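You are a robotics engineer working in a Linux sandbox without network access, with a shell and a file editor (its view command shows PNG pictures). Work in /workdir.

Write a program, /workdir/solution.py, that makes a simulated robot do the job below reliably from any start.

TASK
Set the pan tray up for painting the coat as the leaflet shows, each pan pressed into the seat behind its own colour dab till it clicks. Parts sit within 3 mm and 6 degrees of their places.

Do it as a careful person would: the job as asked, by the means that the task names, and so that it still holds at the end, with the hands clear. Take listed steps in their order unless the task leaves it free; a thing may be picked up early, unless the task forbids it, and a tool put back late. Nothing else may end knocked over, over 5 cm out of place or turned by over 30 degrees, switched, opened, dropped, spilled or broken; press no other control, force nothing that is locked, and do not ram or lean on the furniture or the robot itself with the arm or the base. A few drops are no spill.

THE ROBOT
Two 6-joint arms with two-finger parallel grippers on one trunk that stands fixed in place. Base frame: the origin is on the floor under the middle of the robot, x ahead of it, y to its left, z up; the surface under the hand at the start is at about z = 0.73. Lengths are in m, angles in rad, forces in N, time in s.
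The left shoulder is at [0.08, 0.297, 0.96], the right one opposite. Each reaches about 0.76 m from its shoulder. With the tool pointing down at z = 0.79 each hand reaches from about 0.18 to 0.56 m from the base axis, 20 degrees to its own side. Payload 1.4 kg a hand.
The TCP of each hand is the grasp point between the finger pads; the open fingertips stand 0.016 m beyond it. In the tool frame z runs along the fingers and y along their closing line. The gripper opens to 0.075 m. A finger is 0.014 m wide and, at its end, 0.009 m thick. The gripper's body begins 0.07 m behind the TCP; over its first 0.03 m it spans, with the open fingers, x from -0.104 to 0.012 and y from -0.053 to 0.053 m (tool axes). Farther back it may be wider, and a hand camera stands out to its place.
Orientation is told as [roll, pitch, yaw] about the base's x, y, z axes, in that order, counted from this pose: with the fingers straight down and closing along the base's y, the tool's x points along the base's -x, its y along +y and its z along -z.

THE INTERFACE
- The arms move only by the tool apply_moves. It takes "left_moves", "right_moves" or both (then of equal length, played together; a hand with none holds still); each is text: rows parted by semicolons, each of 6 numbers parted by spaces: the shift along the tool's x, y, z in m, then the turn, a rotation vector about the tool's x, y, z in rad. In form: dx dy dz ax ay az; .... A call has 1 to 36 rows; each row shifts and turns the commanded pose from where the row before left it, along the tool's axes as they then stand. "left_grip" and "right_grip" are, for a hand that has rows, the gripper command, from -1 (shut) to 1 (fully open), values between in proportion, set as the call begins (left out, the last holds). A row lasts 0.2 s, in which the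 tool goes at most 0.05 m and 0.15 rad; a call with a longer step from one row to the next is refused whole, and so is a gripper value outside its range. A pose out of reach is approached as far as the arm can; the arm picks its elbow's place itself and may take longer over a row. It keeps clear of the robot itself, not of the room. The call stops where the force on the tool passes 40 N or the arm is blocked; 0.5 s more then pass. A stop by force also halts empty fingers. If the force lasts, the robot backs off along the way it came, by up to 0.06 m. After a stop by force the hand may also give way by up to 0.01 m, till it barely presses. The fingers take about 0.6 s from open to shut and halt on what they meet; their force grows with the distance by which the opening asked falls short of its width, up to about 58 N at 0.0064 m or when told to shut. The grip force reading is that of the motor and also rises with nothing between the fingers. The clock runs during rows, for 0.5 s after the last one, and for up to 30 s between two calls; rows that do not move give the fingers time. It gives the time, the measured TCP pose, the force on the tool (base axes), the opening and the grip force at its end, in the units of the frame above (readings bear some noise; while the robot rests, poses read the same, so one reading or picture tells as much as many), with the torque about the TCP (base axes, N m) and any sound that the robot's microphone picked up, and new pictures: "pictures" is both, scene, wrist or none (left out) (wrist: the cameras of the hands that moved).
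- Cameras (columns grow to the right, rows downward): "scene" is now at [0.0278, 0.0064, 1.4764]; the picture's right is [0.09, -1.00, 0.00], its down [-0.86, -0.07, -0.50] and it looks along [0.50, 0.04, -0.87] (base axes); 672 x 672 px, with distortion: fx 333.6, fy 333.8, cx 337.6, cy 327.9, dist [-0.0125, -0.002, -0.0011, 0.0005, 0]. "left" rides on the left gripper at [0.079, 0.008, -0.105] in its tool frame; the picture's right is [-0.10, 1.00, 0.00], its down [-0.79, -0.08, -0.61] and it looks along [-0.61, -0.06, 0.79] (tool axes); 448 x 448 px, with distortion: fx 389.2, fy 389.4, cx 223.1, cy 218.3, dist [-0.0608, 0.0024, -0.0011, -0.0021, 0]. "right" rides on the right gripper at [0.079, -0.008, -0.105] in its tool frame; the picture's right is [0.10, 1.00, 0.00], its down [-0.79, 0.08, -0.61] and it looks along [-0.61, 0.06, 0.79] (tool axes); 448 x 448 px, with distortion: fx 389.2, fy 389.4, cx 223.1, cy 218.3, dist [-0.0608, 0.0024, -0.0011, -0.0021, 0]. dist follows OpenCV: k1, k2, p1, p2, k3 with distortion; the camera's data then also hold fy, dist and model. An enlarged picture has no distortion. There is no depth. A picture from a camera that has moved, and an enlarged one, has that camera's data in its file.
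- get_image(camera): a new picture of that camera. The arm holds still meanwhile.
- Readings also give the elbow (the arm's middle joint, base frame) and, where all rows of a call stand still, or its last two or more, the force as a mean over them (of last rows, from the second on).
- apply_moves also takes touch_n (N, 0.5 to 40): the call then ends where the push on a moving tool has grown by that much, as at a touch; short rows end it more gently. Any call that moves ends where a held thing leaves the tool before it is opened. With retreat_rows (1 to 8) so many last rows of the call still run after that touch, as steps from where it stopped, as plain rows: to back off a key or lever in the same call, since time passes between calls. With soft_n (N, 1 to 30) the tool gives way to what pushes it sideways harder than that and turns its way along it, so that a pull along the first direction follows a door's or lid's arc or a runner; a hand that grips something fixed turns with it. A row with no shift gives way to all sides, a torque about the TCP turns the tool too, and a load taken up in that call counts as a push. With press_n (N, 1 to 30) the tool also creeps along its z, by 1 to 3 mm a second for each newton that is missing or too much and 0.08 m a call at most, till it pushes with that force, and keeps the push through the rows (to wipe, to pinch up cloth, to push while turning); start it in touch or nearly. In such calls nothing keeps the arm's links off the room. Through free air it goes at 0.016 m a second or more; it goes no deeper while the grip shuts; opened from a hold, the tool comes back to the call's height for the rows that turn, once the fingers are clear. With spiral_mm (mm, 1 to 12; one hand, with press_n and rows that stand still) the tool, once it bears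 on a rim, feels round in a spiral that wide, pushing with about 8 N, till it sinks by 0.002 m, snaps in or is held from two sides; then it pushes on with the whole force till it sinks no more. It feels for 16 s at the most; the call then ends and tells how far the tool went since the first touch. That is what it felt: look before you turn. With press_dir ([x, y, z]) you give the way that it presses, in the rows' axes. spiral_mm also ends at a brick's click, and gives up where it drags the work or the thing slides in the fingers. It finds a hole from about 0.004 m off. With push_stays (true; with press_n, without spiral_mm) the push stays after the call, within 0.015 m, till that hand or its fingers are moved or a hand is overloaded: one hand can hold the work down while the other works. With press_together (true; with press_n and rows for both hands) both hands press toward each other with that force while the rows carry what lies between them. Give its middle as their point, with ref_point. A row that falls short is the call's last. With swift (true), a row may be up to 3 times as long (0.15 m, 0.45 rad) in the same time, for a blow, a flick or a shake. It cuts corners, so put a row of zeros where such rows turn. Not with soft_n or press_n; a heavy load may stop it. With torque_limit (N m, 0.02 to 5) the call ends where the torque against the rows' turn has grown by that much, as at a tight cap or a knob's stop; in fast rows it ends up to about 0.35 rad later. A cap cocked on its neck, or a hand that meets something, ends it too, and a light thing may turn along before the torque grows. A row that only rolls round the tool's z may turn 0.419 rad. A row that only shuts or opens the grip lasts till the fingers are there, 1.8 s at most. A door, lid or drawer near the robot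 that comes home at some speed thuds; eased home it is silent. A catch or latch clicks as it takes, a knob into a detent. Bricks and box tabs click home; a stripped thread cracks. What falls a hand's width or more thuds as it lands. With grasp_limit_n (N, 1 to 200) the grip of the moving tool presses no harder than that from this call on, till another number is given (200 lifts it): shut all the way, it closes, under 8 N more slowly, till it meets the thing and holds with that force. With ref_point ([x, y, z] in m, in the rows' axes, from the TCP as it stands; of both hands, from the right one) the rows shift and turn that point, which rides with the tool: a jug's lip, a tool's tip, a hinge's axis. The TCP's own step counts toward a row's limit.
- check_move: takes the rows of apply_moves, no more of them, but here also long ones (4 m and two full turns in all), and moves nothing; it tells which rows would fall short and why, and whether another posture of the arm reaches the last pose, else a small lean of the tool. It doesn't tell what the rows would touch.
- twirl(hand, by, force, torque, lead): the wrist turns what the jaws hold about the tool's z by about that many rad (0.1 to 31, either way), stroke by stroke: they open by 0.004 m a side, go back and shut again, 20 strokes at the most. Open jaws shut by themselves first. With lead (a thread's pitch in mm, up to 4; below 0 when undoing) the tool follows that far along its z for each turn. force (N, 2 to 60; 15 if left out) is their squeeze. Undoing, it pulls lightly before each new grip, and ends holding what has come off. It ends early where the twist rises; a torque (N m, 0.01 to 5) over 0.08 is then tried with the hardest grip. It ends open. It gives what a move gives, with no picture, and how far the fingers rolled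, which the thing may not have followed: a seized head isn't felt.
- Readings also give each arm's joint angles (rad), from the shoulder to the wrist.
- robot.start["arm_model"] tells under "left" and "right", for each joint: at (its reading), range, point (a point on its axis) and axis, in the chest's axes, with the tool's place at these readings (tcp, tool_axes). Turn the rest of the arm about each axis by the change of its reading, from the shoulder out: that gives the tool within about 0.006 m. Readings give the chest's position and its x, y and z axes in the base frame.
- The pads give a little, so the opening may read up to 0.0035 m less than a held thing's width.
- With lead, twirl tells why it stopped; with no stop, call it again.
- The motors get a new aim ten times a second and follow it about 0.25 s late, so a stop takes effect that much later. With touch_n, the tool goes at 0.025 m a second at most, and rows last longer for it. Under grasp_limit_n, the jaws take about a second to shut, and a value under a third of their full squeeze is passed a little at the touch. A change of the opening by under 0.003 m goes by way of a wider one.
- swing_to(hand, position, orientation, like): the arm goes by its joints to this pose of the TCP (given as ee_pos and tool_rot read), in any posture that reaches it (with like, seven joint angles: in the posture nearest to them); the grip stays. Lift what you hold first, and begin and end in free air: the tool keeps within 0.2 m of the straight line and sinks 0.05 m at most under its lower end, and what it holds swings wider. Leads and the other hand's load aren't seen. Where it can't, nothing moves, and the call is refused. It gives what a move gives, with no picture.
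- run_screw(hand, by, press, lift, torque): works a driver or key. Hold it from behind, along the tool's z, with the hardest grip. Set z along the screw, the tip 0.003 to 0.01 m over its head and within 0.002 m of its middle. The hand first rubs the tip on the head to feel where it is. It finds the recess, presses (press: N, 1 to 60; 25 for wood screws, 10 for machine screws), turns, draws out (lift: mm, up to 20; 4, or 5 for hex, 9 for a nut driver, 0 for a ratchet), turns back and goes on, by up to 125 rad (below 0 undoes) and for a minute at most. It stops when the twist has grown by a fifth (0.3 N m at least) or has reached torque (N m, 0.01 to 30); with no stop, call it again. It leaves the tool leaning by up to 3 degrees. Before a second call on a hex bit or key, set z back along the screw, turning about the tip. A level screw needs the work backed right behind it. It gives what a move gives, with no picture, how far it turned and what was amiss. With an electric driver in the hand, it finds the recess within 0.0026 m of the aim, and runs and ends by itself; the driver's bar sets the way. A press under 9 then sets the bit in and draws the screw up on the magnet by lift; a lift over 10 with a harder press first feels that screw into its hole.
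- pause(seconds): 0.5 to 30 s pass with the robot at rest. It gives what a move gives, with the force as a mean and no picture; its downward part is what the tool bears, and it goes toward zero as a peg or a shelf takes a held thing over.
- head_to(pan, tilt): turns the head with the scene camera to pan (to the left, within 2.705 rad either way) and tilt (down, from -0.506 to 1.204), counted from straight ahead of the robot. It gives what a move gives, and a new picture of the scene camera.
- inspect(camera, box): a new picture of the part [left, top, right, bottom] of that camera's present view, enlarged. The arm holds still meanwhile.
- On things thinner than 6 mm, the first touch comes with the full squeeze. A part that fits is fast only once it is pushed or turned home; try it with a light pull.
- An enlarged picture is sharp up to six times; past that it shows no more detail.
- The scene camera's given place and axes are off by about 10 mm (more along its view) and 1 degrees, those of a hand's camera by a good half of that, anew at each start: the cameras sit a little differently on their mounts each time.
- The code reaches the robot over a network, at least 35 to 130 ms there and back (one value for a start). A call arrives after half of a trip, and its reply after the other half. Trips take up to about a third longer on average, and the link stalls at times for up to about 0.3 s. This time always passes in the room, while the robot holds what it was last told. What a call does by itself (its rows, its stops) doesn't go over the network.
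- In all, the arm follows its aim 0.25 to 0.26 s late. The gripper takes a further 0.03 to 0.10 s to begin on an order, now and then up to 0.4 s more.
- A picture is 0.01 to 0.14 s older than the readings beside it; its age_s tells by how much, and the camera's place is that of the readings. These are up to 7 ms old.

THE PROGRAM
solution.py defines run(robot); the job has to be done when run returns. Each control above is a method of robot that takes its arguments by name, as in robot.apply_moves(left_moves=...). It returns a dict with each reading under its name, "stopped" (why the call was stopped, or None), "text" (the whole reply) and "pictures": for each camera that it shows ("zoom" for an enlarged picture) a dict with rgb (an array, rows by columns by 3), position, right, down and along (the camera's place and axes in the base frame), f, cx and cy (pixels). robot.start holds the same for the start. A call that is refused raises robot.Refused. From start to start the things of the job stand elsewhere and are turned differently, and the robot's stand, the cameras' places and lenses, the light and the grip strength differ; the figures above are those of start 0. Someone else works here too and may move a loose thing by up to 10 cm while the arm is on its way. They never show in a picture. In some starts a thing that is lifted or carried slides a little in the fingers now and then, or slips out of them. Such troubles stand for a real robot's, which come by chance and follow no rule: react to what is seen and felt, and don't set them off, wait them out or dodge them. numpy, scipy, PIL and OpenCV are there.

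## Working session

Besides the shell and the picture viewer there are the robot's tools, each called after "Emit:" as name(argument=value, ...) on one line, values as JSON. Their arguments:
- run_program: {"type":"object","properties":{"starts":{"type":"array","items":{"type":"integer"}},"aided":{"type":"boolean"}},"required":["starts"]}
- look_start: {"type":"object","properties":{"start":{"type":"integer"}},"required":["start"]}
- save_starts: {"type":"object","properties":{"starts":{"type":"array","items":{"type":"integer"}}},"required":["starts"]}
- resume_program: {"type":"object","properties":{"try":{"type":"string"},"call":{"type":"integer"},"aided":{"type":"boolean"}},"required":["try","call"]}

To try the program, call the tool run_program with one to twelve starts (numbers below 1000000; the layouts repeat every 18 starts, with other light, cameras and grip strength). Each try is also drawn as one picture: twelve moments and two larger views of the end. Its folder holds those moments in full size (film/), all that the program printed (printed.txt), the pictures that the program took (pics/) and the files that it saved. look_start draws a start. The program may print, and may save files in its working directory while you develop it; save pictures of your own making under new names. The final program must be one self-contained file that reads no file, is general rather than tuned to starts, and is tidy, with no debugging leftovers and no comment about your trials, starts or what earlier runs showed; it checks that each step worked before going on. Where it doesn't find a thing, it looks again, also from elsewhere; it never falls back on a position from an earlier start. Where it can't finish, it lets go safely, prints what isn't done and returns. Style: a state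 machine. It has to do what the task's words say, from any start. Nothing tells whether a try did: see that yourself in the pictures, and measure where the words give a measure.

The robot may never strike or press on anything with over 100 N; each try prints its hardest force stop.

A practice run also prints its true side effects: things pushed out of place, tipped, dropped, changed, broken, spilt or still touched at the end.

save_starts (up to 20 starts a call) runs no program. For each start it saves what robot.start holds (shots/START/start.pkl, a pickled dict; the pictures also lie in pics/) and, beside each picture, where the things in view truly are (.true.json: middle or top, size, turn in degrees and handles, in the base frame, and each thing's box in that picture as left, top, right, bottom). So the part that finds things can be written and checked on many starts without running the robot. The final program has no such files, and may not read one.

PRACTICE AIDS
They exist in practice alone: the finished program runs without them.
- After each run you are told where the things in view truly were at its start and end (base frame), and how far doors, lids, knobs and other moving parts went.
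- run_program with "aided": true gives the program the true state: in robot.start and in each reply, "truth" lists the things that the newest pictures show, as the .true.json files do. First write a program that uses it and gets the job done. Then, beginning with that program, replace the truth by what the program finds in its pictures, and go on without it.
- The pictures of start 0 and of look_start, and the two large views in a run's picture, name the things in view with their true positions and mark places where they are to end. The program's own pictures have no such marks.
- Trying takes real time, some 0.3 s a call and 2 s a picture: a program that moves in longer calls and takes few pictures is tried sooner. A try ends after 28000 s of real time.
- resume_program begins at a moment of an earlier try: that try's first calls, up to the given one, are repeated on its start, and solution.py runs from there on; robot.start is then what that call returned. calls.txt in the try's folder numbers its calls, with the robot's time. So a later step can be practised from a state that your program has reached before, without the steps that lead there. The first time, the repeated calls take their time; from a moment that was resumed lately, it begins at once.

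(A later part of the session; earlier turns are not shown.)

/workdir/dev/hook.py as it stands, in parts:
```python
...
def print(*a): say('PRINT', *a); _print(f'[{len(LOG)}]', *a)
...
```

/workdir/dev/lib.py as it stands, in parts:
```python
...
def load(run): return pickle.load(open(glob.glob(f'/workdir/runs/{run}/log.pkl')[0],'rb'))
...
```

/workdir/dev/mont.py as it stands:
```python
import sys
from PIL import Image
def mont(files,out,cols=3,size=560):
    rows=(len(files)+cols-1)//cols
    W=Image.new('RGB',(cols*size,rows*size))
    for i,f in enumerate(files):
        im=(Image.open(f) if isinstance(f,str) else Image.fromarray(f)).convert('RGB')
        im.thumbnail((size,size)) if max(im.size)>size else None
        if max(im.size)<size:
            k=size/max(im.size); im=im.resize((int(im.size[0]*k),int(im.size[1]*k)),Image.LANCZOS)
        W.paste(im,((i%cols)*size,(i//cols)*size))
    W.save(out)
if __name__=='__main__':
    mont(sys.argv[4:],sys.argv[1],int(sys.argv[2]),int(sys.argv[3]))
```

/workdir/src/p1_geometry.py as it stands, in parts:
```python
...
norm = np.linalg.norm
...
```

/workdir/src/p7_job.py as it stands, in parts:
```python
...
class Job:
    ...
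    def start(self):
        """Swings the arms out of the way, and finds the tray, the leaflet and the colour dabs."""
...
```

```bash
cd /workdir; awk -F'[][ ]' '$2>=203 && $2<=216' runs/027_start107/trace.txt | cut -c1-200 | head -30; cd dev; python3 - <<'EOF'
from lib import *
D=load('027_start107')
for k in list(range(170,184))+list(range(203,210)):
    n,a,r=D['log'][k]
    if n=='apply_moves':
        arm='left' if 'left_moves' in a else 'right'
        rows=a[arm+'_moves'].split(';')
        print(k+1,arm,len(rows),rows[0],a.get(arm+'_grip'),np.array(r[arm+'_ee_pos'])*1000,np.degrees(r[arm+'_tool_rot']),r[arm+'_contact_force'],r[arm+'_joint angles'],'|',r['stopped'] and r['stopped'][:20])
    else: print(k+1,n)
print(D['log'][179][2]['text'])
print(D['log'][181][2]['text'])
EOF
ls ../runs/027_start107/film; ls ../runs/027_start107/ov_017* ../runs/027_start107/ov_018*
```

```text
[203 t328.4]   MOVE {} F [-2.3, -2.2, -0.9] w 0.0475 stopped in row 5 (right hand): the force on the tool passed its limit at 40 N (the readings are from after the stops so far: 24, the hardest at 40 
[203 t328.4]   recover
[203 t328.4] PRINT pan 4 of the back row: the right arm was stopped: stopped in row 5 (right hand): the force on the tool passed its limit at 40 N (the readings are from after the stop); the commanded
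[204 t330.0]   MOVE {} F [-3.0, -1.5, -0.1] w 0.0475 stopped in row 4 (right hand): the force on the tool passed its limit at 40 N (the readings are from after the stops so far: 25, the hardest at 40 
[204 t330.0]   recover
[204 t330.0] PRINT pan 4 of the back row: the right arm was stopped: stopped in row 4 (right hand): the force on the tool passed its limit at 40 N (the readings are from after the stop); the commanded
[205 t331.8]   MOVE {} F [2.6, 1.9, -3.7] w 0.0475 stopped in row 5 (right hand): the force on the tool passed its limit at 40 N (the readings are from after the stops so far: 26, the hardest at 40 N
[205 t331.8]   recover
[205 t331.8] PRINT pan 4 of the back row: the right arm was stopped: stopped in row 5 (right hand): the force on the tool passed its limit at 40 N (the readings are from after the stop); the commanded
[206 t333.4]   recover
[209 t339.6] survey tray [446.29 -15.5 ] missing [] doubted []
[209 t339.6] == pan 5 of the back row at [388. 172. 745.] tilt 1: left c10.3 w24/38 lean 1,0 slack 50,53 via [295.  63. 745.]
[211 t350.6]   spot 1.00 d [ 1.1  3.3 -0.  -0.3 -0.1 -0. ] err [-4.3  8.3  0.1 -0.   0.5  3.5]
[214 t353.6]   spot 0.99 d [ 0.   0.1 -0.1  0.1  0.1 -0. ] err [-4.   8.2 -0.1  0.   0.6  3.5]
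171 get_image
172 right 3 -0.002434 -0.000792 -0.006665 0.000865 0.000864 0.002879 None [519.3 -18.9 780.4] [ -4.07 -20.91  91.21] [-2.0, -1.3, 1.8] [0.531, 1.098, 0.0, 0.941, 0.853, 1.292, -1.012] | None
173 right 1 0 0 0 0 0 0 0.22666666666666657 [519.3 -18.9 780.4] [ -4.07 -20.91  91.21] [-2.2, -1.5, 1.2] [0.531, 1.098, 0.0, 0.941, 0.853, 1.292, -1.012] | None
174 right 6 -0.002454 -0.000546 -0.006748 -0.000267 -0.000325 0.000550 None [518.4 -20.3 801.9] [ -3.27 -20.4   90.81] [-4.0, -2.1, -0.9] [0.529, 1.087, 0.0, 0.873, 0.948, 1.292, -1.012] | None
175 right 3 -0.001627 -0.000241 -0.004343 -0.000040 -0.000039 0.000013 None [517.1 -20.4 810.6] [ -3.09 -20.4   90.81] [0.2, -0.7, -0.1] [0.531, 1.079, 0.0, 0.857, 0.977, 1.292, -1.012] | None
176 get_image
177 right 5 -0.000000 0.000000 0.000000 0.000000 -0.000000 -0.000000 0.28 [513.9 -17.  818. ] [ -2.69 -13.01  92.02] [-4.1, -3.5, -1.6] [0.574, 1.215, 0.0, 0.553, 1.215, 1.401, -1.012] | None
178 get_image
179 right 4 -0.000541 -0.002438 0.006607 0.005285 0.002915 -0.003080 None [529.8  -9.4 812.9] [ -6.13 -13.12  92.99] [-31.9, -20.1, 1.5] [0.578, 1.281, 0.0, 0.445, 1.206, 1.428, -1.018] | None
180 right 3 0.001730 0.003873 0.006414 -0.017395 0.005785 0.002617 None [524.1 -14.9 797.1] [ -4.3  -11.63  92.59] [0.6, 0.7, -0.4] [0.578, 1.3, 0.0, 0.466, 1.206, 1.436, -1.019] | stopped in row 1 (ri
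181 right 5 -0.001565 -0.000565 -0.007567 -0.000015 -0.000002 0.000001 None [519.2 -17.1 810.7] [ -4.07 -11.17  92.7 ] [7.6, 5.4, -0.3] [0.581, 1.246, 0.0, 0.522, 1.211, 1.44, -1.019] | stopped in row 5 (ri
182 right 5 -0.001522 -0.000519 -0.007568 -0.000097 -0.000053 0.000006 None [519.1 -16.3 809.3] [ -4.01 -10.89  92.7 ] [5.5, 3.8, 0.0] [0.583, 1.267, 0.0, 0.485, 1.23, 1.443, -1.018] | stopped in row 5 (ri
183 right 5 -0.001483 -0.000513 -0.007577 -0.000092 -0.000048 0.000005 None [513.6 -19.8 805.5] [ -2.58 -10.2   92.42] [0.5, 0.6, -1.3] [0.583, 1.267, 0.0, 0.501, 1.243, 1.442, -1.018] | stopped in row 5 (ri
184 right 5 -0.001388 -0.000327 -0.007607 -0.000075 -0.000035 0.000002 None [507.1 -23.8 786.1] [-0.4  -8.82 92.13] [-2.6, -0.9, -4.7] [0.585, 1.311, 0.0, 0.489, 1.257, 1.443, -1.018] | stopped in row 5 (ri
204 right 5 -0.001055 -0.000575 -0.007644 -0.000067 -0.000013 -0.000001 None [507.8 -30.7 775.3] [-1.03 -5.39 90.47] [-3.0, -1.5, -0.1] [0.59, 1.353, 0.0, 0.452, 1.271, 1.501, -0.986] | stopped in row 4 (ri
205 right 5 -0.000688 -0.000166 -0.007733 0.000163 0.000132 0.000009 None [507.3 -31.6 774.8] [-1.2  -5.1  90.53] [2.6, 1.9, -3.7] [0.592, 1.34, 0.0, 0.478, 1.257, 1.508, -0.986] | stopped in row 5 (ri
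206 right 5 -0.000647 -0.000190 -0.007737 0.000169 0.000138 0.000010 None [514.2 -27.  823.9] [-4.3  -7.1  90.87] [-5.1, -4.1, -1.5] [0.592, 1.248, 0.0, 0.473, 1.29, 1.508, -0.988] | None
207 right 28 0.000623 0.000960 -0.000150 -0.000000 -0.000000 -0.000000 None [ 222.4 -441.5  986.6] [ 2.81 -2.01 -0.4 ] [1.3, 0.3, -0.2] [-0.642, -0.084, 0.0, 1.873, 1.353, 1.511, -0.637] | None
208 inspect
209 inspect
210 left 20 0.000000 0.000000 0.000000 -0.000000 0.000000 0.000000 0.01333333333333342 [394.7 171.1 798.3] [ 0.   -1.03 -3.09] [-1.0, 1.3, 0.3] [0.335, 0.653, 0.0, 1.7, 0.771, 1.576, 0.283] | None
time_s: 292.5
left_ee_pos: [0.226, 0.4487, 0.9793]
left_tool_rot: [-0.005, -0.023, -0.056]
left_contact_force: [0.7, -0.4, -0.6]
left_ft_torque: [0.0, -0.01, 0.01]
left_width: 0.0368
left_finger_force: 0.1
left_joint angles: [-0.621, -0.075, 0.0, 1.897, 1.306, 1.552, -0.677]
left_elbow: [0.0601, 0.3016, 1.2231]
right_ee_pos: [0.5241, -0.0149, 0.7971]
right_tool_rot: [-0.075, -0.203, 1.616]
right_contact_force: [0.6, 0.7, -0.4]
right_ft_torque: [-0.07, -0.02, -0.04]
right_width: 0.0477
right_finger_force: 0.0
right_joint angles: [0.578, 1.3, 0.0, 0.466, 1.206, 1.436, -1.019]
right_elbow: [0.289, -0.1485, 1.0294]
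right joints allow a turn about the tool's z of: [0.0, -1.047]
chest position: [0.0, 0.0001, 0.9599]
chest axes: [[1.0, 0.0, 0.0], [0.0, 1.0, 0.0], [0.0, 0.0, 1.0]]
head pan, tilt: [-0.002, 1.052]
stops so far: 1, the hardest at 40 N
stopped in row 1 (right hand): the force on the tool passed its limit at 40 N (the readings are from after the stop); the commanded pose is now the measured one
time_s: 295.9
left_ee_pos: [0.226, 0.4486, 0.9793]
left_tool_rot: [-0.007, -0.023, -0.056]
left_contact_force: [0.0, 0.3, 0.0]
left_ft_torque: [0.0, -0.01, 0.01]
left_width: 0.0368
left_finger_force: 0.1
left_joint angles: [-0.621, -0.075, 0.0, 1.895, 1.306, 1.552, -0.677]
left_elbow: [0.0601, 0.3016, 1.2231]
right_ee_pos: [0.5191, -0.0163, 0.8093]
right_tool_rot: [-0.07, -0.19, 1.618]
right_contact_force: [5.5, 3.8, 0.0]
right_ft_torque: [0.03, 0.09, 0.01]
right_width: 0.0477
right_finger_force: 0.1
right_joint angles: [0.583, 1.267, 0.0, 0.485, 1.23, 1.443, -1.018]
right_elbow: [0.2852, -0.1493, 1.0388]
right joints allow a turn about the tool's z of: [0.0, -1.047]
chest position: [0.0, 0.0001, 0.9599]
chest axes: [[1.0, 0.0, 0.0], [0.0, 1.0, 0.0], [0.0, 0.0, 1.0]]
head pan, tilt: [-0.002, 1.052]
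stops so far: 3, the hardest at 40 N
stopped in row 5 (right hand): the force on the tool passed its limit at 40 N (the readings are from after the stop); the commanded pose is now the measured one
00_0s.png
01_64s.png
02_86s.png
03_126s.png
04_181s.png
05_261s.png
06_327s.png
07_466s.png
08_640s.png
09_843s.png
10_937s.png
11_1092s.png
../runs/027_start107/ov_0171_feel.jpg
../runs/027_start107/ov_0171_tray.jpg
../runs/027_start107/ov_0176_check.jpg
../runs/027_start107/ov_0176_tray.jpg
../runs/027_start107/ov_0178_spot.jpg
../runs/027_start107/ov_0178_tray.jpgls: cannot access '../runs/027_start107/ov_018*': No such file or directory
```

```bash
cd /workdir/dev; cat > t64.py <<'EOF'
from lib import *
rows=[]
for d in sorted(glob.glob('/workdir/runs/02[0-7]_*')):
    try: D=load(d.split('/')[-1])
    except Exception: continue
    for n,a,r in D['log']:
        if n!='apply_moves': continue
        arm='left' if 'left_moves' in a else 'right'
        q=r[arm+'_joint angles'];F=np.array(r[arm+'_contact_force'])
        rows.append((q[3],np.hypot(*F[:2]),norm(F),bool(r['stopped'] and 'force' in r['stopped']),d.endswith('027_start107')))
R=np.array(rows)
for lo,hi in zip(np.r_[0.3,np.arange(0.45,0.9,0.05),1.0,1.2,1.5],np.r_[np.arange(0.45,0.9,0.05),1.0,1.2,1.5,3]):
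    m=(R[:,0]>=lo)&(R[:,0]<hi)
    if m.any():
        b=(lo+hi)/2-0.24
        print(f'{lo:.2f}-{hi:.2f} stretch {np.sqrt(264**2+252.2**2+2*264*252.2*np.cos(b)):.1f} n {m.sum()} max {R[m,2].max():.1f} p90 {np.percentile(R[m,2],90):.1f} stops {R[m,3].sum():.0f}')
EOF
OMP_NUM_THREADS=1 python3 t64.py; cd ..; for f in runs/027_*/trace.txt; do awk -v f=$f '/== /{p=$0} {h[NR]=$0} /pressed: clicked False/ && p~/pan/{print f; print h[NR-3]; print h[NR-1]; print; c=6} c>0&&/check|eased:|secure/{print; c=0}' $f | cut -c1-170; done
```

```text
0.30-0.45 stretch 515.0 n 23 max 37.7 p90 6.9 stops 0
0.45-0.50 stretch 512.6 n 40 max 8.6 p90 7.6 stops 22
0.50-0.55 stretch 511.0 n 33 max 10.7 p90 9.3 stops 4
0.55-0.60 stretch 509.0 n 54 max 10.8 p90 8.8 stops 0
0.60-0.65 stretch 506.7 n 76 max 14.3 p90 7.9 stops 0
0.65-0.70 stretch 504.0 n 100 max 11.5 p90 6.8 stops 0
0.70-0.75 stretch 501.1 n 177 max 11.9 p90 8.5 stops 0
0.75-0.80 stretch 497.9 n 565 max 12.4 p90 7.8 stops 0
0.80-0.85 stretch 494.3 n 635 max 13.4 p90 7.5 stops 0
0.85-1.00 stretch 486.2 n 2485 max 13.0 p90 6.6 stops 0
1.00-1.20 stretch 469.2 n 2656 max 15.9 p90 6.1 stops 0
1.20-1.50 stretch 438.8 n 2351 max 10.3 p90 5.1 stops 0
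1.50-3.00 stretch 276.9 n 3907 max 15.1 p90 4.1 stops 0
runs/027_start100/trace.txt
[44 t93.2]   sink 12 miss [ 1.4 -1.3  1.9] lead [ -5.2   4.6 -18. ] Fz 5.1
[45 t93.2]   bearing 0.92 d [ 0.1 -0.9  1.2  0.1 -0.2 -0.1] off [ 1.7 -2.2  3.1 -0.1 -0.4 -0.1] lead [ -5.2   4.6 -18. ]
[46 t95.1]   pressed: clicked False eased False
[64 t106.4]   eased: True lead [-0.2  1.6 -3.8]
runs/027_start100/trace.txt
[170 t254.4]   sink 11 miss [2.4 0.6 1.7] lead [-11.1  -1.6 -18.7] Fz 5.2
[171 t254.4]   bearing 0.90 d [ 1.  -1.7  0.8 -0.1 -0.2 -0.3] off [ 3.8 -1.1  2.6  0.1 -0.8 -0.3] lead [-11.1  -1.6 -18.7]
[172 t257.7]   pressed: clicked False eased False
[192 t283.8]   eased: True lead [-3.   2.1 -4. ]
runs/027_start101/trace.txt
[62 t132.2]   sink 8 miss [-0.2 -0.4 -2.4] lead [ -2.2   1.3 -19.9] Fz 5.4
[63 t132.2]   bearing 0.92 d [ 0.4  0.4  1.3  0.  -0.1  0.1] off [ 0.3 -0.  -1.1  0.1 -0.1  0.1] lead [ -2.2   1.3 -19.9]
[64 t134.4]   pressed: clicked False eased False
[67 t137.1]   check 0.91 off [ 0.2 -0.1 -1.2  0.3 -1.3  0.2] home False
runs/027_start101/trace.txt
[107 t186.1]   sink 13 miss [ 0.7 -0.2 -2.9] lead [ -4.1   1.4 -20. ] Fz 8.3
[108 t186.1]   bearing 0.90 d [-0.5 -0.1  1.9  0.1 -0.   0.1] off [ 0.4 -0.3 -0.9  0.1 -0.3  0.2] lead [ -4.1   1.4 -20. ]
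[109 t188.4]   pressed: clicked False eased False
[113 t192.4]   check 0.88 off [-0.5 -0.2  0.   0.7  0.2 -0.1] home False
runs/027_start101/trace.txt
[321 t444.5]   sink 14 miss [ 0.7  0.  -2.1] lead [ -3.3  -1.6 -20.6] Fz 6.9
[322 t444.5]   bearing 0.81 d [-0.1 -0.7  1.5  0.2 -0.1 -0. ] off [ 0.8 -0.7 -0.8  0.1  0.3 -0. ] lead [ -3.3  -1.6 -20.6]
[323 t447.4]   pressed: clicked False eased False
[327 t451.1]   check 0.84 off [-0.7  0.1  0.2  1.1  0.  -0.3] home False
runs/027_start102/trace.txt
[150 t245.5]   sink 12 miss [ 0.6 -0.6  1.6] lead [ -0.4   3.9 -19.1] Fz 7.2
[151 t245.5]   bearing 0.90 d [-1.5 -1.7  1.3 -0.1  0.  -0.3] off [-0.9 -2.4  2.8 -0.2 -0.1 -0.2] lead [ -0.4   3.9 -19.1]
[152 t248.0]   pressed: clicked False eased False
[168 t261.5]   eased: True lead [ 1.7  3.4 -3.5]
runs/027_start103/trace.txt
[38 t89.0]   sink 10 miss [0.8 0.1 2.8] lead [ -1.8   1.1 -18.2] Fz 6.7
[39 t89.0]   bearing 0.85 d [-0.5 -1.   0.7 -0.2 -0.  -0.3] off [ 0.5 -0.9  3.4 -0.3 -0.2 -0.4] lead [ -1.8   1.1 -18.2]
[40 t91.5]   pressed: clicked False eased False
[56 t109.8]   eased: True lead [-0.2  2.1 -3. ]
runs/027_start104/trace.txt
[158 t248.0]   sink 12 miss [ 1.3 -0.7  3. ] lead [ -7.7   4.6 -18.8] Fz 6.9
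[159 t248.0]   bearing 0.94 d [ 0.6 -0.1 -0.5  0.1  0.   0. ] off [ 2.3 -0.9  2.9 -0.2 -1.7  0. ] lead [ -7.7   4.6 -18.8]
[160 t249.6]   pressed: clicked False eased False
[182 t265.1]   eased: True lead [-2.2  2.2 -3.1]
runs/027_start104/trace.txt
[219 t305.2]   sink 8 miss [ 1.6 -0.2  2.8] lead [ -9.    1.  -18.9] Fz 5.8
[220 t305.2]   bearing 0.94 d [-0.1 -0.2  0.7  0.   0.1 -0. ] off [ 1.6 -0.5  3.5 -0.2 -0.4 -0.1] lead [ -9.    1.  -18.9]
[221 t306.8]   pressed: clicked False eased False
[233 t316.8]   eased: True lead [-4.2  1.8 -5.5]
runs/027_start105/trace.txt
[120 t199.8]   sink 14 miss [ 0.5 -0.3 -1.2] lead [ -3.8  -1.9 -19.7] Fz 7.6
[121 t199.8]   bearing 0.87 d [ 0.3 -0.2  1.   0.1 -0.2  0. ] off [ 0.8 -0.4 -0.2  0.3 -0.3 -0. ] lead [ -3.8  -1.9 -19.7]
[122 t203.0]   pressed: clicked False eased False
[126 t207.1]   check 0.89 off [-0.3 -0.3  0.2  0.2 -0.6  0. ] home False
runs/027_start105/trace.txt
[204 t352.6]   sink 17 miss [ 0.5 -0.2 -3.6] lead [ -2.6   1.1 -18.3] Fz 5.3
[205 t352.6]   bearing 0.85 d [ 0.5  0.3  2.6  0.  -0.2 -0.1] off [ 1.1  0.2 -0.8  0.1 -0.7 -0.1] lead [ -2.6   1.1 -18.3]
[206 t355.4]   pressed: clicked False eased False
[210 t359.5]   check 0.89 off [-0.3 -0.2  0.2  0.3 -1.5  0.2] home False
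runs/027_start105/trace.txt
[299 t475.9]   sink 11 miss [ 0.4 -0.6  2.9] lead [ -1.9   2.8 -19.2] Fz 4.7
[300 t475.9]   bearing 0.88 d [ 0.5  0.3  0.9 -0.1  0.   0.1] off [ 0.9 -0.7  4.2 -1.6  0.1  0.1] lead [ -1.9   2.8 -19.2]
[301 t477.7]   pressed: clicked False eased False
[307 t482.2]   eased: True lead [ 0.   0.7 -2.9]
runs/027_start106/trace.txt
[36 t85.9]   sink 13 miss [-0.2  0.4 -1.5] lead [  2.2  -2.9 -18.1] Fz 6.1
[37 t85.9]   bearing 0.96 d [ 0.  -0.5  0.7  0.1 -0.1 -0.2] off [-0.4 -0.  -0.8  0.1 -1.3 -0. ] lead [  2.2  -2.9 -18.1]
[38 t87.5]   pressed: clicked False eased False
[42 t91.3]   check 0.94 off [ 0.   0.  -0.6 -1.2 -2.5  0. ] home False
runs/027_start106/trace.txt
[169 t257.5]   sink 13 miss [2.5 0.8 1.1] lead [-12.9  -4.8 -20.4] Fz 5.5
[170 t257.5]   bearing 0.88 d [ 1.1 -0.5  1.3  0.  -0.2 -0.1] off [ 3.7  0.4  2.5  0.2 -0.7  0.1] lead [-12.9  -4.8 -20.4]
[171 t260.1]   pressed: clicked False eased False
[195 t282.6]   eased: True lead [-4.4  3.3 -0.9]
runs/027_start106/trace.txt
[330 t461.1]   sink 14 miss [ 0.6 -0.6  2.2] lead [  0.4   2.2 -19.3] Fz 8.1
[331 t461.1]   bearing 0.86 d [-0.5 -1.1  1.1  0.  -0.  -0.1] off [ 0.2 -1.7  3.3 -0.2 -0.2  0.1] lead [  0.4   2.2 -19.3]
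[332 t463.8]   pressed: clicked False eased False
[346 t482.6]   eased: True lead [ 0.6  1.8 -2.6]
runs/027_start107/trace.txt
[63 t123.3]   sink 12 miss [ 1.4 -0.8  1.8] lead [ -5.2   2.1 -18.9] Fz 7.3
[64 t123.3]   bearing 0.83 d [-0.3 -0.7  1.2  0.1 -0.2 -0.1] off [ 1.2 -1.4  3.1  0.1 -0.2 -0.1] lead [ -5.2   2.1 -18.9]
[65 t126.4]   pressed: clicked False eased False
[83 t157.4]   eased: True lead [-1.4  0.9 -2.6]
runs/027_start107/trace.txt
[170 t276.8]   sink 12 miss [ 0.6 -0.2  0.5] lead [ -0.8   0.3 -18.3] Fz 7.5
[171 t276.8]   bearing 0.85 d [ 0.5 -1.9  1.4  0.1 -0.1 -0.1] off [ 1.1 -1.7  1.7  0.3 -0.2 -0.1] lead [ -0.8   0.3 -18.3]
[172 t279.6]   pressed: clicked False eased False
[176 t283.5]   check 0.86 off [ 0.2  0.2  0.5 -9.6 -0.   1.9] home False
runs/027_start107/trace.txt
[385 t572.2]   sink 14 miss [ 1.1 -1.   0.4] lead [ -4.4   5.3 -20.5] Fz 8.1
[386 t572.2]   bearing 0.88 d [-1.2 -1.2  1.6 -0.2  0.1 -0. ] off [-0.1 -2.4  2.  -0.7 -0.4 -0.2] lead [ -4.4   5.3 -20.5]
[387 t575.2]   pressed: clicked False eased False
[437 t644.4]   eased: True lead [-0.7  1.8 -1.8]
runs/027_start107/trace.txt
[481 t699.4]   sink 13 miss [ 1.6 -1.1  1.4] lead [ -9.6   4.1 -20.5] Fz 6.9
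[482 t699.4]   bearing 0.86 d [ 0.6  0.1  0.8  0.  -0.2 -0. ] off [ 2.3 -1.3  2.3  1.2 -0.5  0. ] lead [ -9.6   4.1 -20.5]
[483 t702.5]   pressed: clicked False eased False
[495 t722.6]   eased: True lead [-3.5 -0.8 -2.6]
runs/027_start108/trace.txt
[323 t524.9]   sink 12 miss [ 0.7 -1.5  2. ] lead [ -4.8   7.  -18.5] Fz 7.6
[324 t524.9]   bearing 0.89 d [ 0.1 -0.9  0.6 -0.1  0.1  0.1] off [ 0.9 -2.5  2.7 -0.3 -0.2  0. ] lead [ -4.8   7.  -18.5]
[325 t527.0]   pressed: clicked False eased False
[379 t582.7]   eased: True lead [ 0.8  4.4 -2.5]
```

```bash
cd /workdir/dev; cat > t64.py <<'EOF'
from lib import *
for d in sorted(glob.glob('/workdir/runs/02[0-7]_*')):
    try: D=load(d.split('/')[-1])
    except Exception: continue
    out=[]
    for k,(n,a,r) in enumerate(D['log']):
        if n!='apply_moves': continue
        arm='left' if 'left_moves' in a else 'right'
        q=r[arm+'_joint angles'];F=np.array(r[arm+'_contact_force'])
        if q[3]<0.56 and not r['stopped']: out.append(f"{k+1}:{q[3]:.2f}/{norm(F):.0f}")
    if out: print(d[14:],' '.join(out))
EOF
OMP_NUM_THREADS=1 python3 t64.py; cd ..; for f in runs/027_*/trace.txt; do awk -v f=${f:9:8} '/== /{p=$4" "$5} {h[NR]=$0} /pressed: clicked False eased False/ && p!~/pan/{s=h[NR-1]; sub(/.*off/,"off",s); sub(/ lead.*/,"",s); c=1} c>0&&/check|eased:/{t=$0; sub(/^[^ ]* [^ ]* */,"",t); print f,$1,p,s,"=>",t; c=0}' $f | cut -c1-170; done | sort -k3,4
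```

```text
020_start11 135:0.54/10 175:0.56/3 475:0.49/9
020_start12 339:0.54/9
020_start5 305:0.56/2 308:0.56/1 310:0.55/1 315:0.55/1 316:0.51/8 318:0.30/4 366:0.46/4 367:0.38/6 368:0.48/7 370:0.31/2 371:0.35/2 372:0.31/3 373:0.28/2 374:0.26/2 375:0.26/3 376:0.28/3 377:0.28/4 378:0.41/8 379:0.36/6 385:0.53/0 386:0.48/3 388:0.50/1 389:0.43/4 391:0.43/5 392:0.40/5 393:0.38/6 398:0.51/4
020_start6 21:0.53/7 34:0.52/2 115:0.52/4
021_start5 12:0.51/7 17:0.49/6 19:0.40/7 24:0.51/7 26:0.29/3 27:0.56/3 32:0.28/3 40:0.48/8 42:0.33/5 43:0.33/2 44:0.34/1 45:0.34/1 46:0.32/5 52:0.38/7
022_start10 17:0.55/3 18:0.53/2 19:0.52/11 20:0.49/1
022_start5 22:0.49/5 23:0.53/1 24:0.56/0 25:0.54/5 26:0.55/1
023_start5 19:0.55/3
023_start59 20:0.55/1 25:0.55/8
025_start11 142:0.41/1 144:0.46/1 145:0.50/0 146:0.53/11 147:0.53/3 148:0.53/1 150:0.51/1 151:0.44/2 152:0.44/2 153:0.46/1 154:0.47/2 155:0.52/4 156:0.51/3 157:0.51/2 158:0.47/2 159:0.47/2 160:0.51/2 161:0.51/3 162:0.49/4 163:0.49/5 164:0.51/6 165:0.50/6 167:0.51/2 168:0.53/2 169:0.42/0 170:0.33/4
027_start107 177:0.55/6 179:0.45/38 206:0.47/7
027_start14 452:0.56/2
start100 [497 back dipper off [ 1.1  0.2  0.2  0.1 -0.1 -0. ] => check 0.88 off [ 0.6 -0.   0.6  0.2 -0.5 -0. ] home True
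start101 [418 back dipper off [ 1.   1.1  0.5  0.  -0.1  0. ] => check 0.83 off [ 0.2  0.5  0.6  0.1 -0.3  0. ] home True
start102 [412 back dipper off [-0.3  1.3  2.5  0.4 -0.1  0. ] => eased: False lead [ 9.6 -9.2 -4.9]
start102 [469 back dipper off [ 0.4 -0.3  0.8 -0.4 -0.6  0. ] => check 0.82 off [ 0.6 -0.1  1.3 -0.9 -1.2 -0. ] home True
start103 [361 back dipper off [0.1 0.1 0.6 0.1 0.1 0. ] => check 0.85 off [ 0.   0.2  0.8  0.2 -0.2  0. ] home True
start104 [420 back dipper off [ 0.5 -0.2  0.9  0.5 -0.2 -0. ] => check 0.76 off [ 0.2 -0.2  0.7  0.6 -0.1 -0. ] home True
start105 [431 back dipper off [ 1.2 -0.   1.2  0.1 -0.6 -0. ] => check 0.81 off [ 0.3 -0.3  1.  -0.5 -1.8 -0. ] home True
start106 [493 back dipper off [ 0.7  0.3  1.  -0.2 -0.1 -0. ] => check 0.83 off [ 0.5 -0.   1.1 -0.  -1.4  0. ] home True
start107 [543 back dipper off [ 0.4  0.6  0.2  0.2 -0.3 -0. ] => check 0.83 off [0.5 0.4 0.3 0.3 0.1 0. ] home True
start108 [452 back dipper off [ 0.1  0.1  0.3 -0.2 -0.2  0. ] => check 0.78 off [ 0.   0.4  0.4  0.1 -0.7 -0. ] home True
start14/ [352 back dipper off [ 0.4  0.5  0.7  0.1  0.  -0. ] => check 0.81 off [ 0.7 -0.4 -1.6 -0.2 -0.3  0. ] home True
start100 [700 blue brush off [ 0.6  1.5  0.3  0.2 -0.   0. ] => check 0.84 off [-0.4  2.1 -0.   0.  -0.  -0. ] home False
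start100 [733 blue brush off [ 0.6 -0.4 -1.1  0.  -0.   0. ] => check 0.91 off [ 0.6 -0.9 -0.   0.  -0.  -0.1] home True
start101 [595 blue brush off [ 1.1  1.6 -0.5  0.2 -0.   0.2] => check 0.91 off [ 0.6  2.4 -0.   0.  -0.  -0.2] home False
start101 [631 blue brush off [ 1.  -0.1 -0.5  0.  -0.  -0. ] => check 0.87 off [ 0.6  0.3 -0.   0.  -0.  -0.1] home True
start102 [622 blue brush off [ 0.1  0.8 -0.7  0.2  0.  -0. ] => check 0.86 off [-0.   0.7 -0.   0.   0.  -0. ] home True
start103 [502 blue brush off [ 0.4  1.5 -0.9  0.4  0.  -0. ] => check 0.93 off [ 0.4  1.5 -0.   0.   0.   0. ] home True
start104 [586 blue brush off [ 0.7  1.1 -0.7 -0.   0.  -0.1] => check 0.85 off [ 0.6  0.5 -0.  -0.   0.  -0.1] home True
start105 [601 blue brush off [ 0.5  1.   0.3 -0.2  0.  -0.1] => check 0.91 off [ 0.5  1.1 -0.   0.  -0.  -0.2] home True
start106 [628 blue brush off [ 0.  -0.3 -0.3  0.1 -0.  -0.2] => check 0.86 off [-0.  -0.2 -0.   0.  -0.  -0. ] home True
start107 [712 blue brush off [ 0.  -0.4 -0.4 -0.2 -0.   0. ] => check 0.82 off [ 0.1 -0.7 -0.   0.   0.   0. ] home True
start108 [628 blue brush off [-0.1  2.2  1.7  0.6  0.   0.1] => check 0.77 off [ 0.5  2.5 -0.  -0.  -0.   0.3] home False
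start108 [662 blue brush off [-0.1  0.4 -0.2 -0.3 -0.  -0.1] => check 0.90 off [ 0.1 -0.9 -0.   0.   0.  -0.3] home True
start14/ [555 blue brush off [ 0.4  0.8 -0.2  0.1 -0.   0. ] => check 0.93 off [ 0.6  0.6 -0.   0.  -0.   0. ] home True
start100 [630 brush rest off [ 0.5 -0.2 -0.3 -0.3 -0.2  0. ] => check 0.84 off [-1.7  0.3  3.1 -0.1  1.9 -0.3] home False
start100 [663 brush rest off [-0.7 -0.2  1.4 -0.  -0.1 -0.2] => check 0.72 off [-0.6  0.2  1.6  0.4  0.7 -0.8] home True
start101 [548 brush rest off [ 0.4  0.1  3.9 -0.  -0.4 -0. ] => eased: True lead [ 0.7 -1.3 -0.8]
start102 [575 brush rest off [-0.5  0.8  4.5  0.2  0.2  0.2] => eased: True lead [ 2.3 -1.7 -2. ]
start103 [465 brush rest off [-0.3  0.5  0.5  0.2 -0.1 -0.1] => check 0.85 off [-0.   0.4 -0.2  0.4 -0.3 -0.1] home True
start104 [553 brush rest off [ 0.9  0.1 -0.8 -0.   0.   0.1] => check 0.94 off [ 0.1 -0.1  0.5 -0.2  0.1 -0.3] home True
start105 [555 brush rest off [ 1.5  0.8  6.6  0.1 -0.3  0.1] => eased: True lead [-3.  -1.5 -1.9]
start106 [596 brush rest off [-0.2 -0.4  0.5  0.2 -0.1  0.1] => check 0.89 off [-0.   0.2 -0.1 -0.5 -0.2  0.3] home True
start107 [666 brush rest off [-1.4 -0.2  5.7  0.1  0.5  0.1] => eased: True lead [ 5.6 -0.  -0.9]
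start108 [585 brush rest off [ 0.4  0.2 -0.3 -0.2 -0.   0.1] => check 0.85 off [ 0.2  0.2 -0.1 -0.1 -0.1  0.1] home True
start14/ [521 brush rest off [ 1.1 -0.  -0.9 -0.  -0.3  0.1] => check 0.85 off [ 0.9 -0.2 -1.  -0.1 -0.9  0. ] home True
start100 [531 front dipper off [-0.4  0.3  0.6 -0.1 -0.2  0. ] => check 0.81 off [ 0.1  0.2  0.9  0.4 -0.  -0. ] home True
start101 [449 front dipper off [ 1.2  0.6  0.3  0.2 -0.5 -0. ] => check 0.92 off [ 0.9  0.4  0.1  0.2 -0.3 -0. ] home True
start102 [504 front dipper off [ 0.5  1.2  0.3  0.2 -0.2 -0. ] => check 0.87 off [ 0.5  0.5  0.6  0.2 -0.  -0. ] home True
start103 [394 front dipper off [-0.3  0.8  1.6  0.1 -0.2  0. ] => check 0.82 off [0.  0.3 0.8 0.1 0.2 0. ] home True
start104 [452 front dipper off [ 0.1  0.7  0.4 -0.1 -0.1  0. ] => check 0.83 off [0.2 0.5 0.5 0.4 0.1 0. ] home True
start105 [473 front dipper off [ 0.3  0.6  0.   1.1 -1.9 -0. ] => check 0.88 off [ 0.7  0.7  0.   0.1 -0.3 -0. ] home True
start106 [528 front dipper off [ 0.6 -0.2  0.5  0.3 -0.1  0. ] => check 0.86 off [ 0.5 -0.3  0.8  0.3  0.1  0. ] home True
start107 [577 front dipper off [-0.3  0.3  2.1 -0.  -0.  -0. ] => check 0.78 off [ 0.3  0.5  0.8  0.3 -0.  -0. ] home True
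start108 [519 front dipper off [ 0.1  0.3  1.   0.1 -0.1 -0. ] => check 0.82 off [ 0.6  0.3  0.9  0.3  0.  -0. ] home True
start14/ [416 front dipper off [ 0.6  0.   0.5  0.1 -0.2  0. ] => check 0.89 off [ 0.5 -0.1  0.4  0.4  0.   0. ] home True
start100 [563 mixing dish off [ 0.3  0.5 -0.2  0.3 -0.2 -0. ] => check 0.71 off [ 0.6  0.5  0.2 -1.5 -1.1 -0. ] home True
start101 [480 mixing dish off [-0.   0.3  0.4 -0.3  0.  -0. ] => check 0.76 off [ 0.2  0.8 -0.7 -1.1 -0.3  0. ] home True
start102 [536 mixing dish off [-0.1  0.4 -0.4 -0.   0.3 -0. ] => check 0.70 off [ 0.2  0.  -1.1  0.5  0.4 -0. ] home True
start103 [425 mixing dish off [-0.1  0.2 -0.8  0.4 -0.   0. ] => check 0.81 off [ 0.1  0.4 -0.3 -1.  -0.4  0. ] home True
start104 [486 mixing dish off [ 0.1 -0.6  1.4 -0.2 -0.2  0. ] => check 0.75 off [-0.3  0.  -0.8 -2.  -0.4  0. ] home True
start105 [507 mixing dish off [ 0.4  0.5  0.3 -0.2 -0.5  0. ] => check 0.81 off [ 0.2  0.6 -0.6 -0.8 -0.5  0. ] home True
start106 [560 mixing dish off [ 0.6 -0.2 -0.4 -0.5 -0.1  0. ] => check 0.80 off [ 0.5 -0.5 -0.5 -0.4 -0.3  0. ] home True
start107 [611 mixing dish off [ 0.4  2.5 -1.4 -0.6 -0.1 -0. ] => check 0.80 off [ 0.6  0.6  0.1 -0.3 -0.7  0. ] home True
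start108 [551 mixing dish off [ 0.4 -0.1 -0.8  1.6  1.   0. ] => check 0.66 off [ 0.   0.3 -0.1  2.2  1.2  0. ] home True
start14/ [447 mixing dish off [ 0.3  0.1 -0.8  0.1  0.1  0. ] => check 0.80 off [ 0.4  0.2 -0.6 -0.8 -0.6  0. ] home True
start100 [769 yellow brush off [ 0.5 -0.8  0.5 -0.2  0.  -0.2] => check 0.95 off [ 0.7 -0.6 -0.  -0.   0.  -0.2] home True
start101 [664 yellow brush off [ 0.4  0.8  0.4  0.1 -0.  -0.1] => check 0.92 off [ 0.5  2.   0.   0.  -0.  -0.3] home False
start101 [694 yellow brush off [-0.4  0.1 -0.5 -0.4  0.  -0.3] => check 0.84 off [ 0.3 -0.2  0.  -0.   0.  -0.5] home True
start102 [658 yellow brush off [ 0.7  0.8 -0.5  0.4  0.  -0.1] => check 0.90 off [ 0.8  2.1  0.   0.   0.  -0.2] home False
start102 [690 yellow brush off [-0.1  0.6 -0.8  0.2  0.   0.2] => check 0.87 off [ 0.2  0.9 -0.   0.   0.   0.4] home True
start103 [537 yellow brush off [0.3 0.7 1.2 0.2 0.  0.1] => check 0.96 off [-0.3  2.3 -0.   0.   0.   0.2] home False
start103 [574 yellow brush off [-0.  -1.  -0.6  0.3  0.  -0. ] => check 0.76 off [ 0.2 -1.5 -0.  -0.  -0.  -0.1] home True
start104 [618 yellow brush off [ 0.7  0.4  0.3 -0.2  0.  -0.1] => check 0.93 off [-0.2  2.6 -0.   0.  -0.  -0.2] home False
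start104 [650 yellow brush off [ 0.1 -0.9 -1.3 -0.2  0.  -0.4] => check 0.92 off [ 0.3 -0.4  0.  -0.   0.  -0.4] home True
start105 [636 yellow brush off [ 0.8  1.3 -0.5  0.1 -0.  -0.2] => check 0.94 off [-0.3  2.3  0.   0.  -0.  -0.2] home False
start105 [671 yellow brush off [ 0.5  0.9 -0.8  0.5 -0.   0.4] => check 0.91 off [ 0.3  0.  -0.  -0.   0.   0.1] home True
start106 [660 yellow brush off [-0.3  0.2 -0.3 -0.2  0.  -0. ] => check 0.85 off [-0.1 -0.3 -0.  -0.   0.  -0. ] home True
start107 [745 yellow brush off [-0.2 -0.4  0.1 -0.1 -0.   0. ] => check 0.88 off [-0.2 -0.3 -0.   0.   0.  -0.1] home True
start108 [697 yellow brush off [ 0.2  0.5  1.1 -0.3 -0.  -0. ] => check 0.92 off [-0.4  0.6 -0.  -0.  -0.   0.1] home True
start14/ [590 yellow brush off [ 0.6  0.4 -0.6  0.1 -0.  -0. ] => check 0.96 off [-0.2  1.7 -0.   0.  -0.  -0.2] home True
```

View /workdir/runs/027_start107/film/06_327s.png

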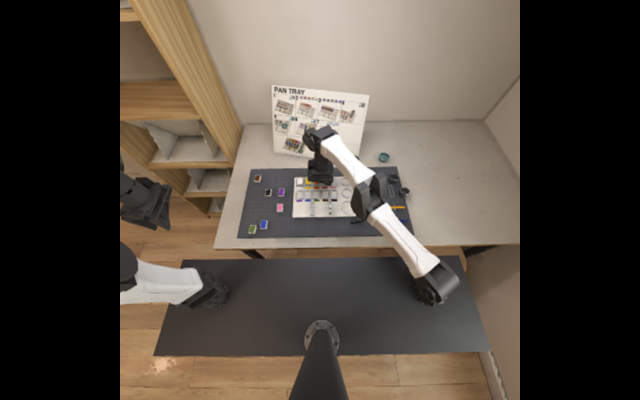

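```bash
cd /workdir/dev; python3 - <<'EOF'
from lib import *
D=load('027_start107')
s=pickle.load(open('/workdir/shots/17/start.pkl','rb'))
m=s['arm_model']['right']
print({k:(v if k!='joints' else '') for k,v in m.items()} if isinstance(m,dict) else m)
if 'joints' in m:
  for j in m['joints']: print(j)
for k in range(176,207):
    n,a,r=D['log'][k]
    if n=='apply_moves': print(k+1,r['right_joint angles'],r['right_contact_force'],r['right_ft_torque'],round(r['right_ee_pos'][2]*1000),[l[46:] for l in r['text'].split('\n') if 'allow' in l], r.get('heard'))
EOF
```

```text
{'at': [0.73548, 0.2323, 0.0, 1.42855, 1.46084, 1.56347, 0.73426], 'range': [[-2.58309, 3.01942], [-1.53589, 2.05949], [0.0, 0.0], [0.03491, 3.05433], [-1.53589, 1.53589], [0.03491, 3.10669], [-2.05949, 2.05949]], 'point': [[0.06, -0.3, -0.0409], [0.0748, -0.2866, 0.0], [0.0748, -0.2866, 0.0], [0.1199, -0.2458, 0.2569], [0.3048, -0.0784, 0.2946], [0.3352, -0.051, 0.2214], [0.3063, -0.0768, 0.1853]], 'axis': [[0.0, 0.0, 1.0], [-0.6709, 0.7415, 0.0], [0.0, 0.0, 0.0], [-0.6709, 0.7415, 0.0], [-0.6709, 0.7415, 0.0], [-0.7414, -0.6708, -0.0199], [0.0098, 0.0188, -0.9998]], 'slides': [False, False, False, False, False, False, False], 'tcp': [0.2636, -0.0744, 0.0539], 'tool_axes': [[-1.0, -0.0012, -0.0098], [-0.0014, 0.9998, 0.0188], [0.0098, 0.0188, -0.9998]]}
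177 [0.574, 1.215, 0.0, 0.553, 1.215, 1.401, -1.012] [-4.1, -3.5, -1.6] [0.03, 0.03, 0.0] 818 ['f: [0.175, -1.047]'] None
179 [0.578, 1.281, 0.0, 0.445, 1.206, 1.428, -1.018] [-31.9, -20.1, 1.5] [0.09, -0.1, -0.04] 813 ['f: [0.0, -1.047]'] None
180 [0.578, 1.3, 0.0, 0.466, 1.206, 1.436, -1.019] [0.6, 0.7, -0.4] [-0.07, -0.02, -0.04] 797 ['f: [0.0, -1.047]'] None
181 [0.581, 1.246, 0.0, 0.522, 1.211, 1.44, -1.019] [7.6, 5.4, -0.3] [-0.07, 0.0, 0.0] 811 ['f: [0.0, -1.047]'] snap
182 [0.583, 1.267, 0.0, 0.485, 1.23, 1.443, -1.018] [5.5, 3.8, 0.0] [0.03, 0.09, 0.01] 809 ['f: [0.0, -1.047]'] None
183 [0.583, 1.267, 0.0, 0.501, 1.243, 1.442, -1.018] [0.5, 0.6, -1.3] [-0.02, -0.05, 0.05] 806 ['f: [0.175, -1.047]'] None
184 [0.585, 1.311, 0.0, 0.489, 1.257, 1.443, -1.018] [-2.6, -0.9, -4.7] [0.01, -0.02, 0.03] 786 ['f: [0.175, -1.047]'] None
185 [0.583, 1.304, 0.0, 0.464, 1.223, 1.443, -1.018] [-1.9, -1.5, -1.8] [0.03, -0.03, -0.01] 796 ['f: [0.0, -1.047]'] None
186 [0.583, 1.312, 0.0, 0.471, 1.26, 1.447, -1.014] [1.2, 1.4, 0.5] [0.05, -0.02, 0.01] 789 ['f: [0.0, -1.047]'] None
187 [0.581, 1.288, 0.0, 0.48, 1.23, 1.45, -1.011] [0.7, 0.9, 0.8] [-0.04, -0.01, -0.04] 800 ['f: [0.0, -1.047]'] None
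188 [0.581, 1.295, 0.0, 0.487, 1.236, 1.454, -1.007] [6.6, 4.9, 0.6] [-0.02, 0.05, -0.01] 796 ['f: [0.0, -1.047]'] None
189 [0.583, 1.274, 0.0, 0.499, 1.216, 1.457, -1.005] [6.2, 5.1, 0.1] [0.0, 0.07, -0.02] 803 ['f: [0.0, -1.047]'] None
190 [0.583, 1.267, 0.0, 0.506, 1.223, 1.459, -1.005] [5.4, 2.6, -1.3] [-0.03, -0.01, 0.02] 804 ['f: [0.175, -1.047]'] None
191 [0.583, 1.312, 0.0, 0.466, 1.241, 1.457, -1.005] [1.5, 0.8, -1.8] [0.02, -0.03, 0.03] 791 ['f: [0.0, -1.047]'] None
192 [0.583, 1.321, 0.0, 0.469, 1.244, 1.461, -1.0] [4.1, 1.0, -0.4] [0.02, 0.06, -0.04] 785 ['f: [0.0, -1.047]'] None
193 [0.583, 1.335, 0.0, 0.457, 1.253, 1.466, -1.0] [2.9, 1.8, -0.4] [-0.02, 0.04, -0.04] 782 ['f: [0.0, -1.047]'] None
194 [0.583, 1.335, 0.0, 0.463, 1.258, 1.468, -0.998] [-6.4, -3.3, 1.4] [0.0, -0.06, -0.07] 781 ['f: [0.0, -1.047]'] None
195 [0.585, 1.309, 0.0, 0.51, 1.234, 1.473, -0.997] [5.7, 4.0, -1.1] [-0.07, 0.07, 0.01] 782 ['f: [0.0, -1.047]'] None
196 [0.583, 1.321, 0.0, 0.483, 1.216, 1.475, -0.998] [5.6, 3.4, 0.4] [0.02, -0.02, -0.02] 782 ['f: [0.0, -1.047]'] None
197 [0.585, 1.311, 0.0, 0.487, 1.229, 1.478, -0.993] [3.6, 3.8, -1.7] [-0.04, 0.05, -0.02] 787 ['f: [0.0, -1.047]'] None
198 [0.581, 1.306, 0.0, 0.49, 1.208, 1.478, -0.998] [6.1, 5.0, -1.6] [0.02, -0.01, -0.01] 789 ['f: [0.0, -1.047]'] None
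199 [0.585, 1.328, 0.0, 0.461, 1.255, 1.48, -0.998] [5.1, 2.9, 0.0] [-0.02, 0.08, 0.01] 784 ['f: [0.0, -1.047]'] None
200 [0.588, 1.33, 0.0, 0.473, 1.25, 1.489, -0.993] [3.2, 2.1, -1.1] [-0.06, 0.04, 0.0] 781 ['f: [0.0, -1.047]'] None
201 [0.588, 1.306, 0.0, 0.482, 1.227, 1.496, -0.99] [-0.7, -0.2, 0.3] [-0.02, -0.03, -0.03] 791 ['f: [0.0, -1.047]'] None
202 [0.59, 1.295, 0.0, 0.48, 1.227, 1.499, -0.988] [5.6, 3.6, 0.6] [-0.05, 0.06, 0.0] 798 ['f: [0.0, -1.047]'] None
203 [0.592, 1.29, 0.0, 0.469, 1.244, 1.499, -0.988] [-2.3, -2.2, -0.9] [0.04, -0.06, 0.0] 802 ['f: [0.0, -1.047]'] None
204 [0.59, 1.353, 0.0, 0.452, 1.271, 1.501, -0.986] [-3.0, -1.5, -0.1] [0.0, -0.05, 0.02] 775 ['f: [0.0, -1.047]'] None
205 [0.592, 1.34, 0.0, 0.478, 1.257, 1.508, -0.986] [2.6, 1.9, -3.7] [-0.02, 0.0, -0.01] 775 ['f: [0.175, -1.047]'] None
206 [0.592, 1.248, 0.0, 0.473, 1.29, 1.508, -0.988] [-5.1, -4.1, -1.5] [0.04, -0.15, -0.04] 824 ['f: [0.0, -1.047]'] None
207 [-0.642, -0.084, 0.0, 1.873, 1.353, 1.511, -0.637] [1.3, 0.3, -0.2] [0.0, -0.02, 0.0] 987 ['f: [2.967, -1.396]'] None
```

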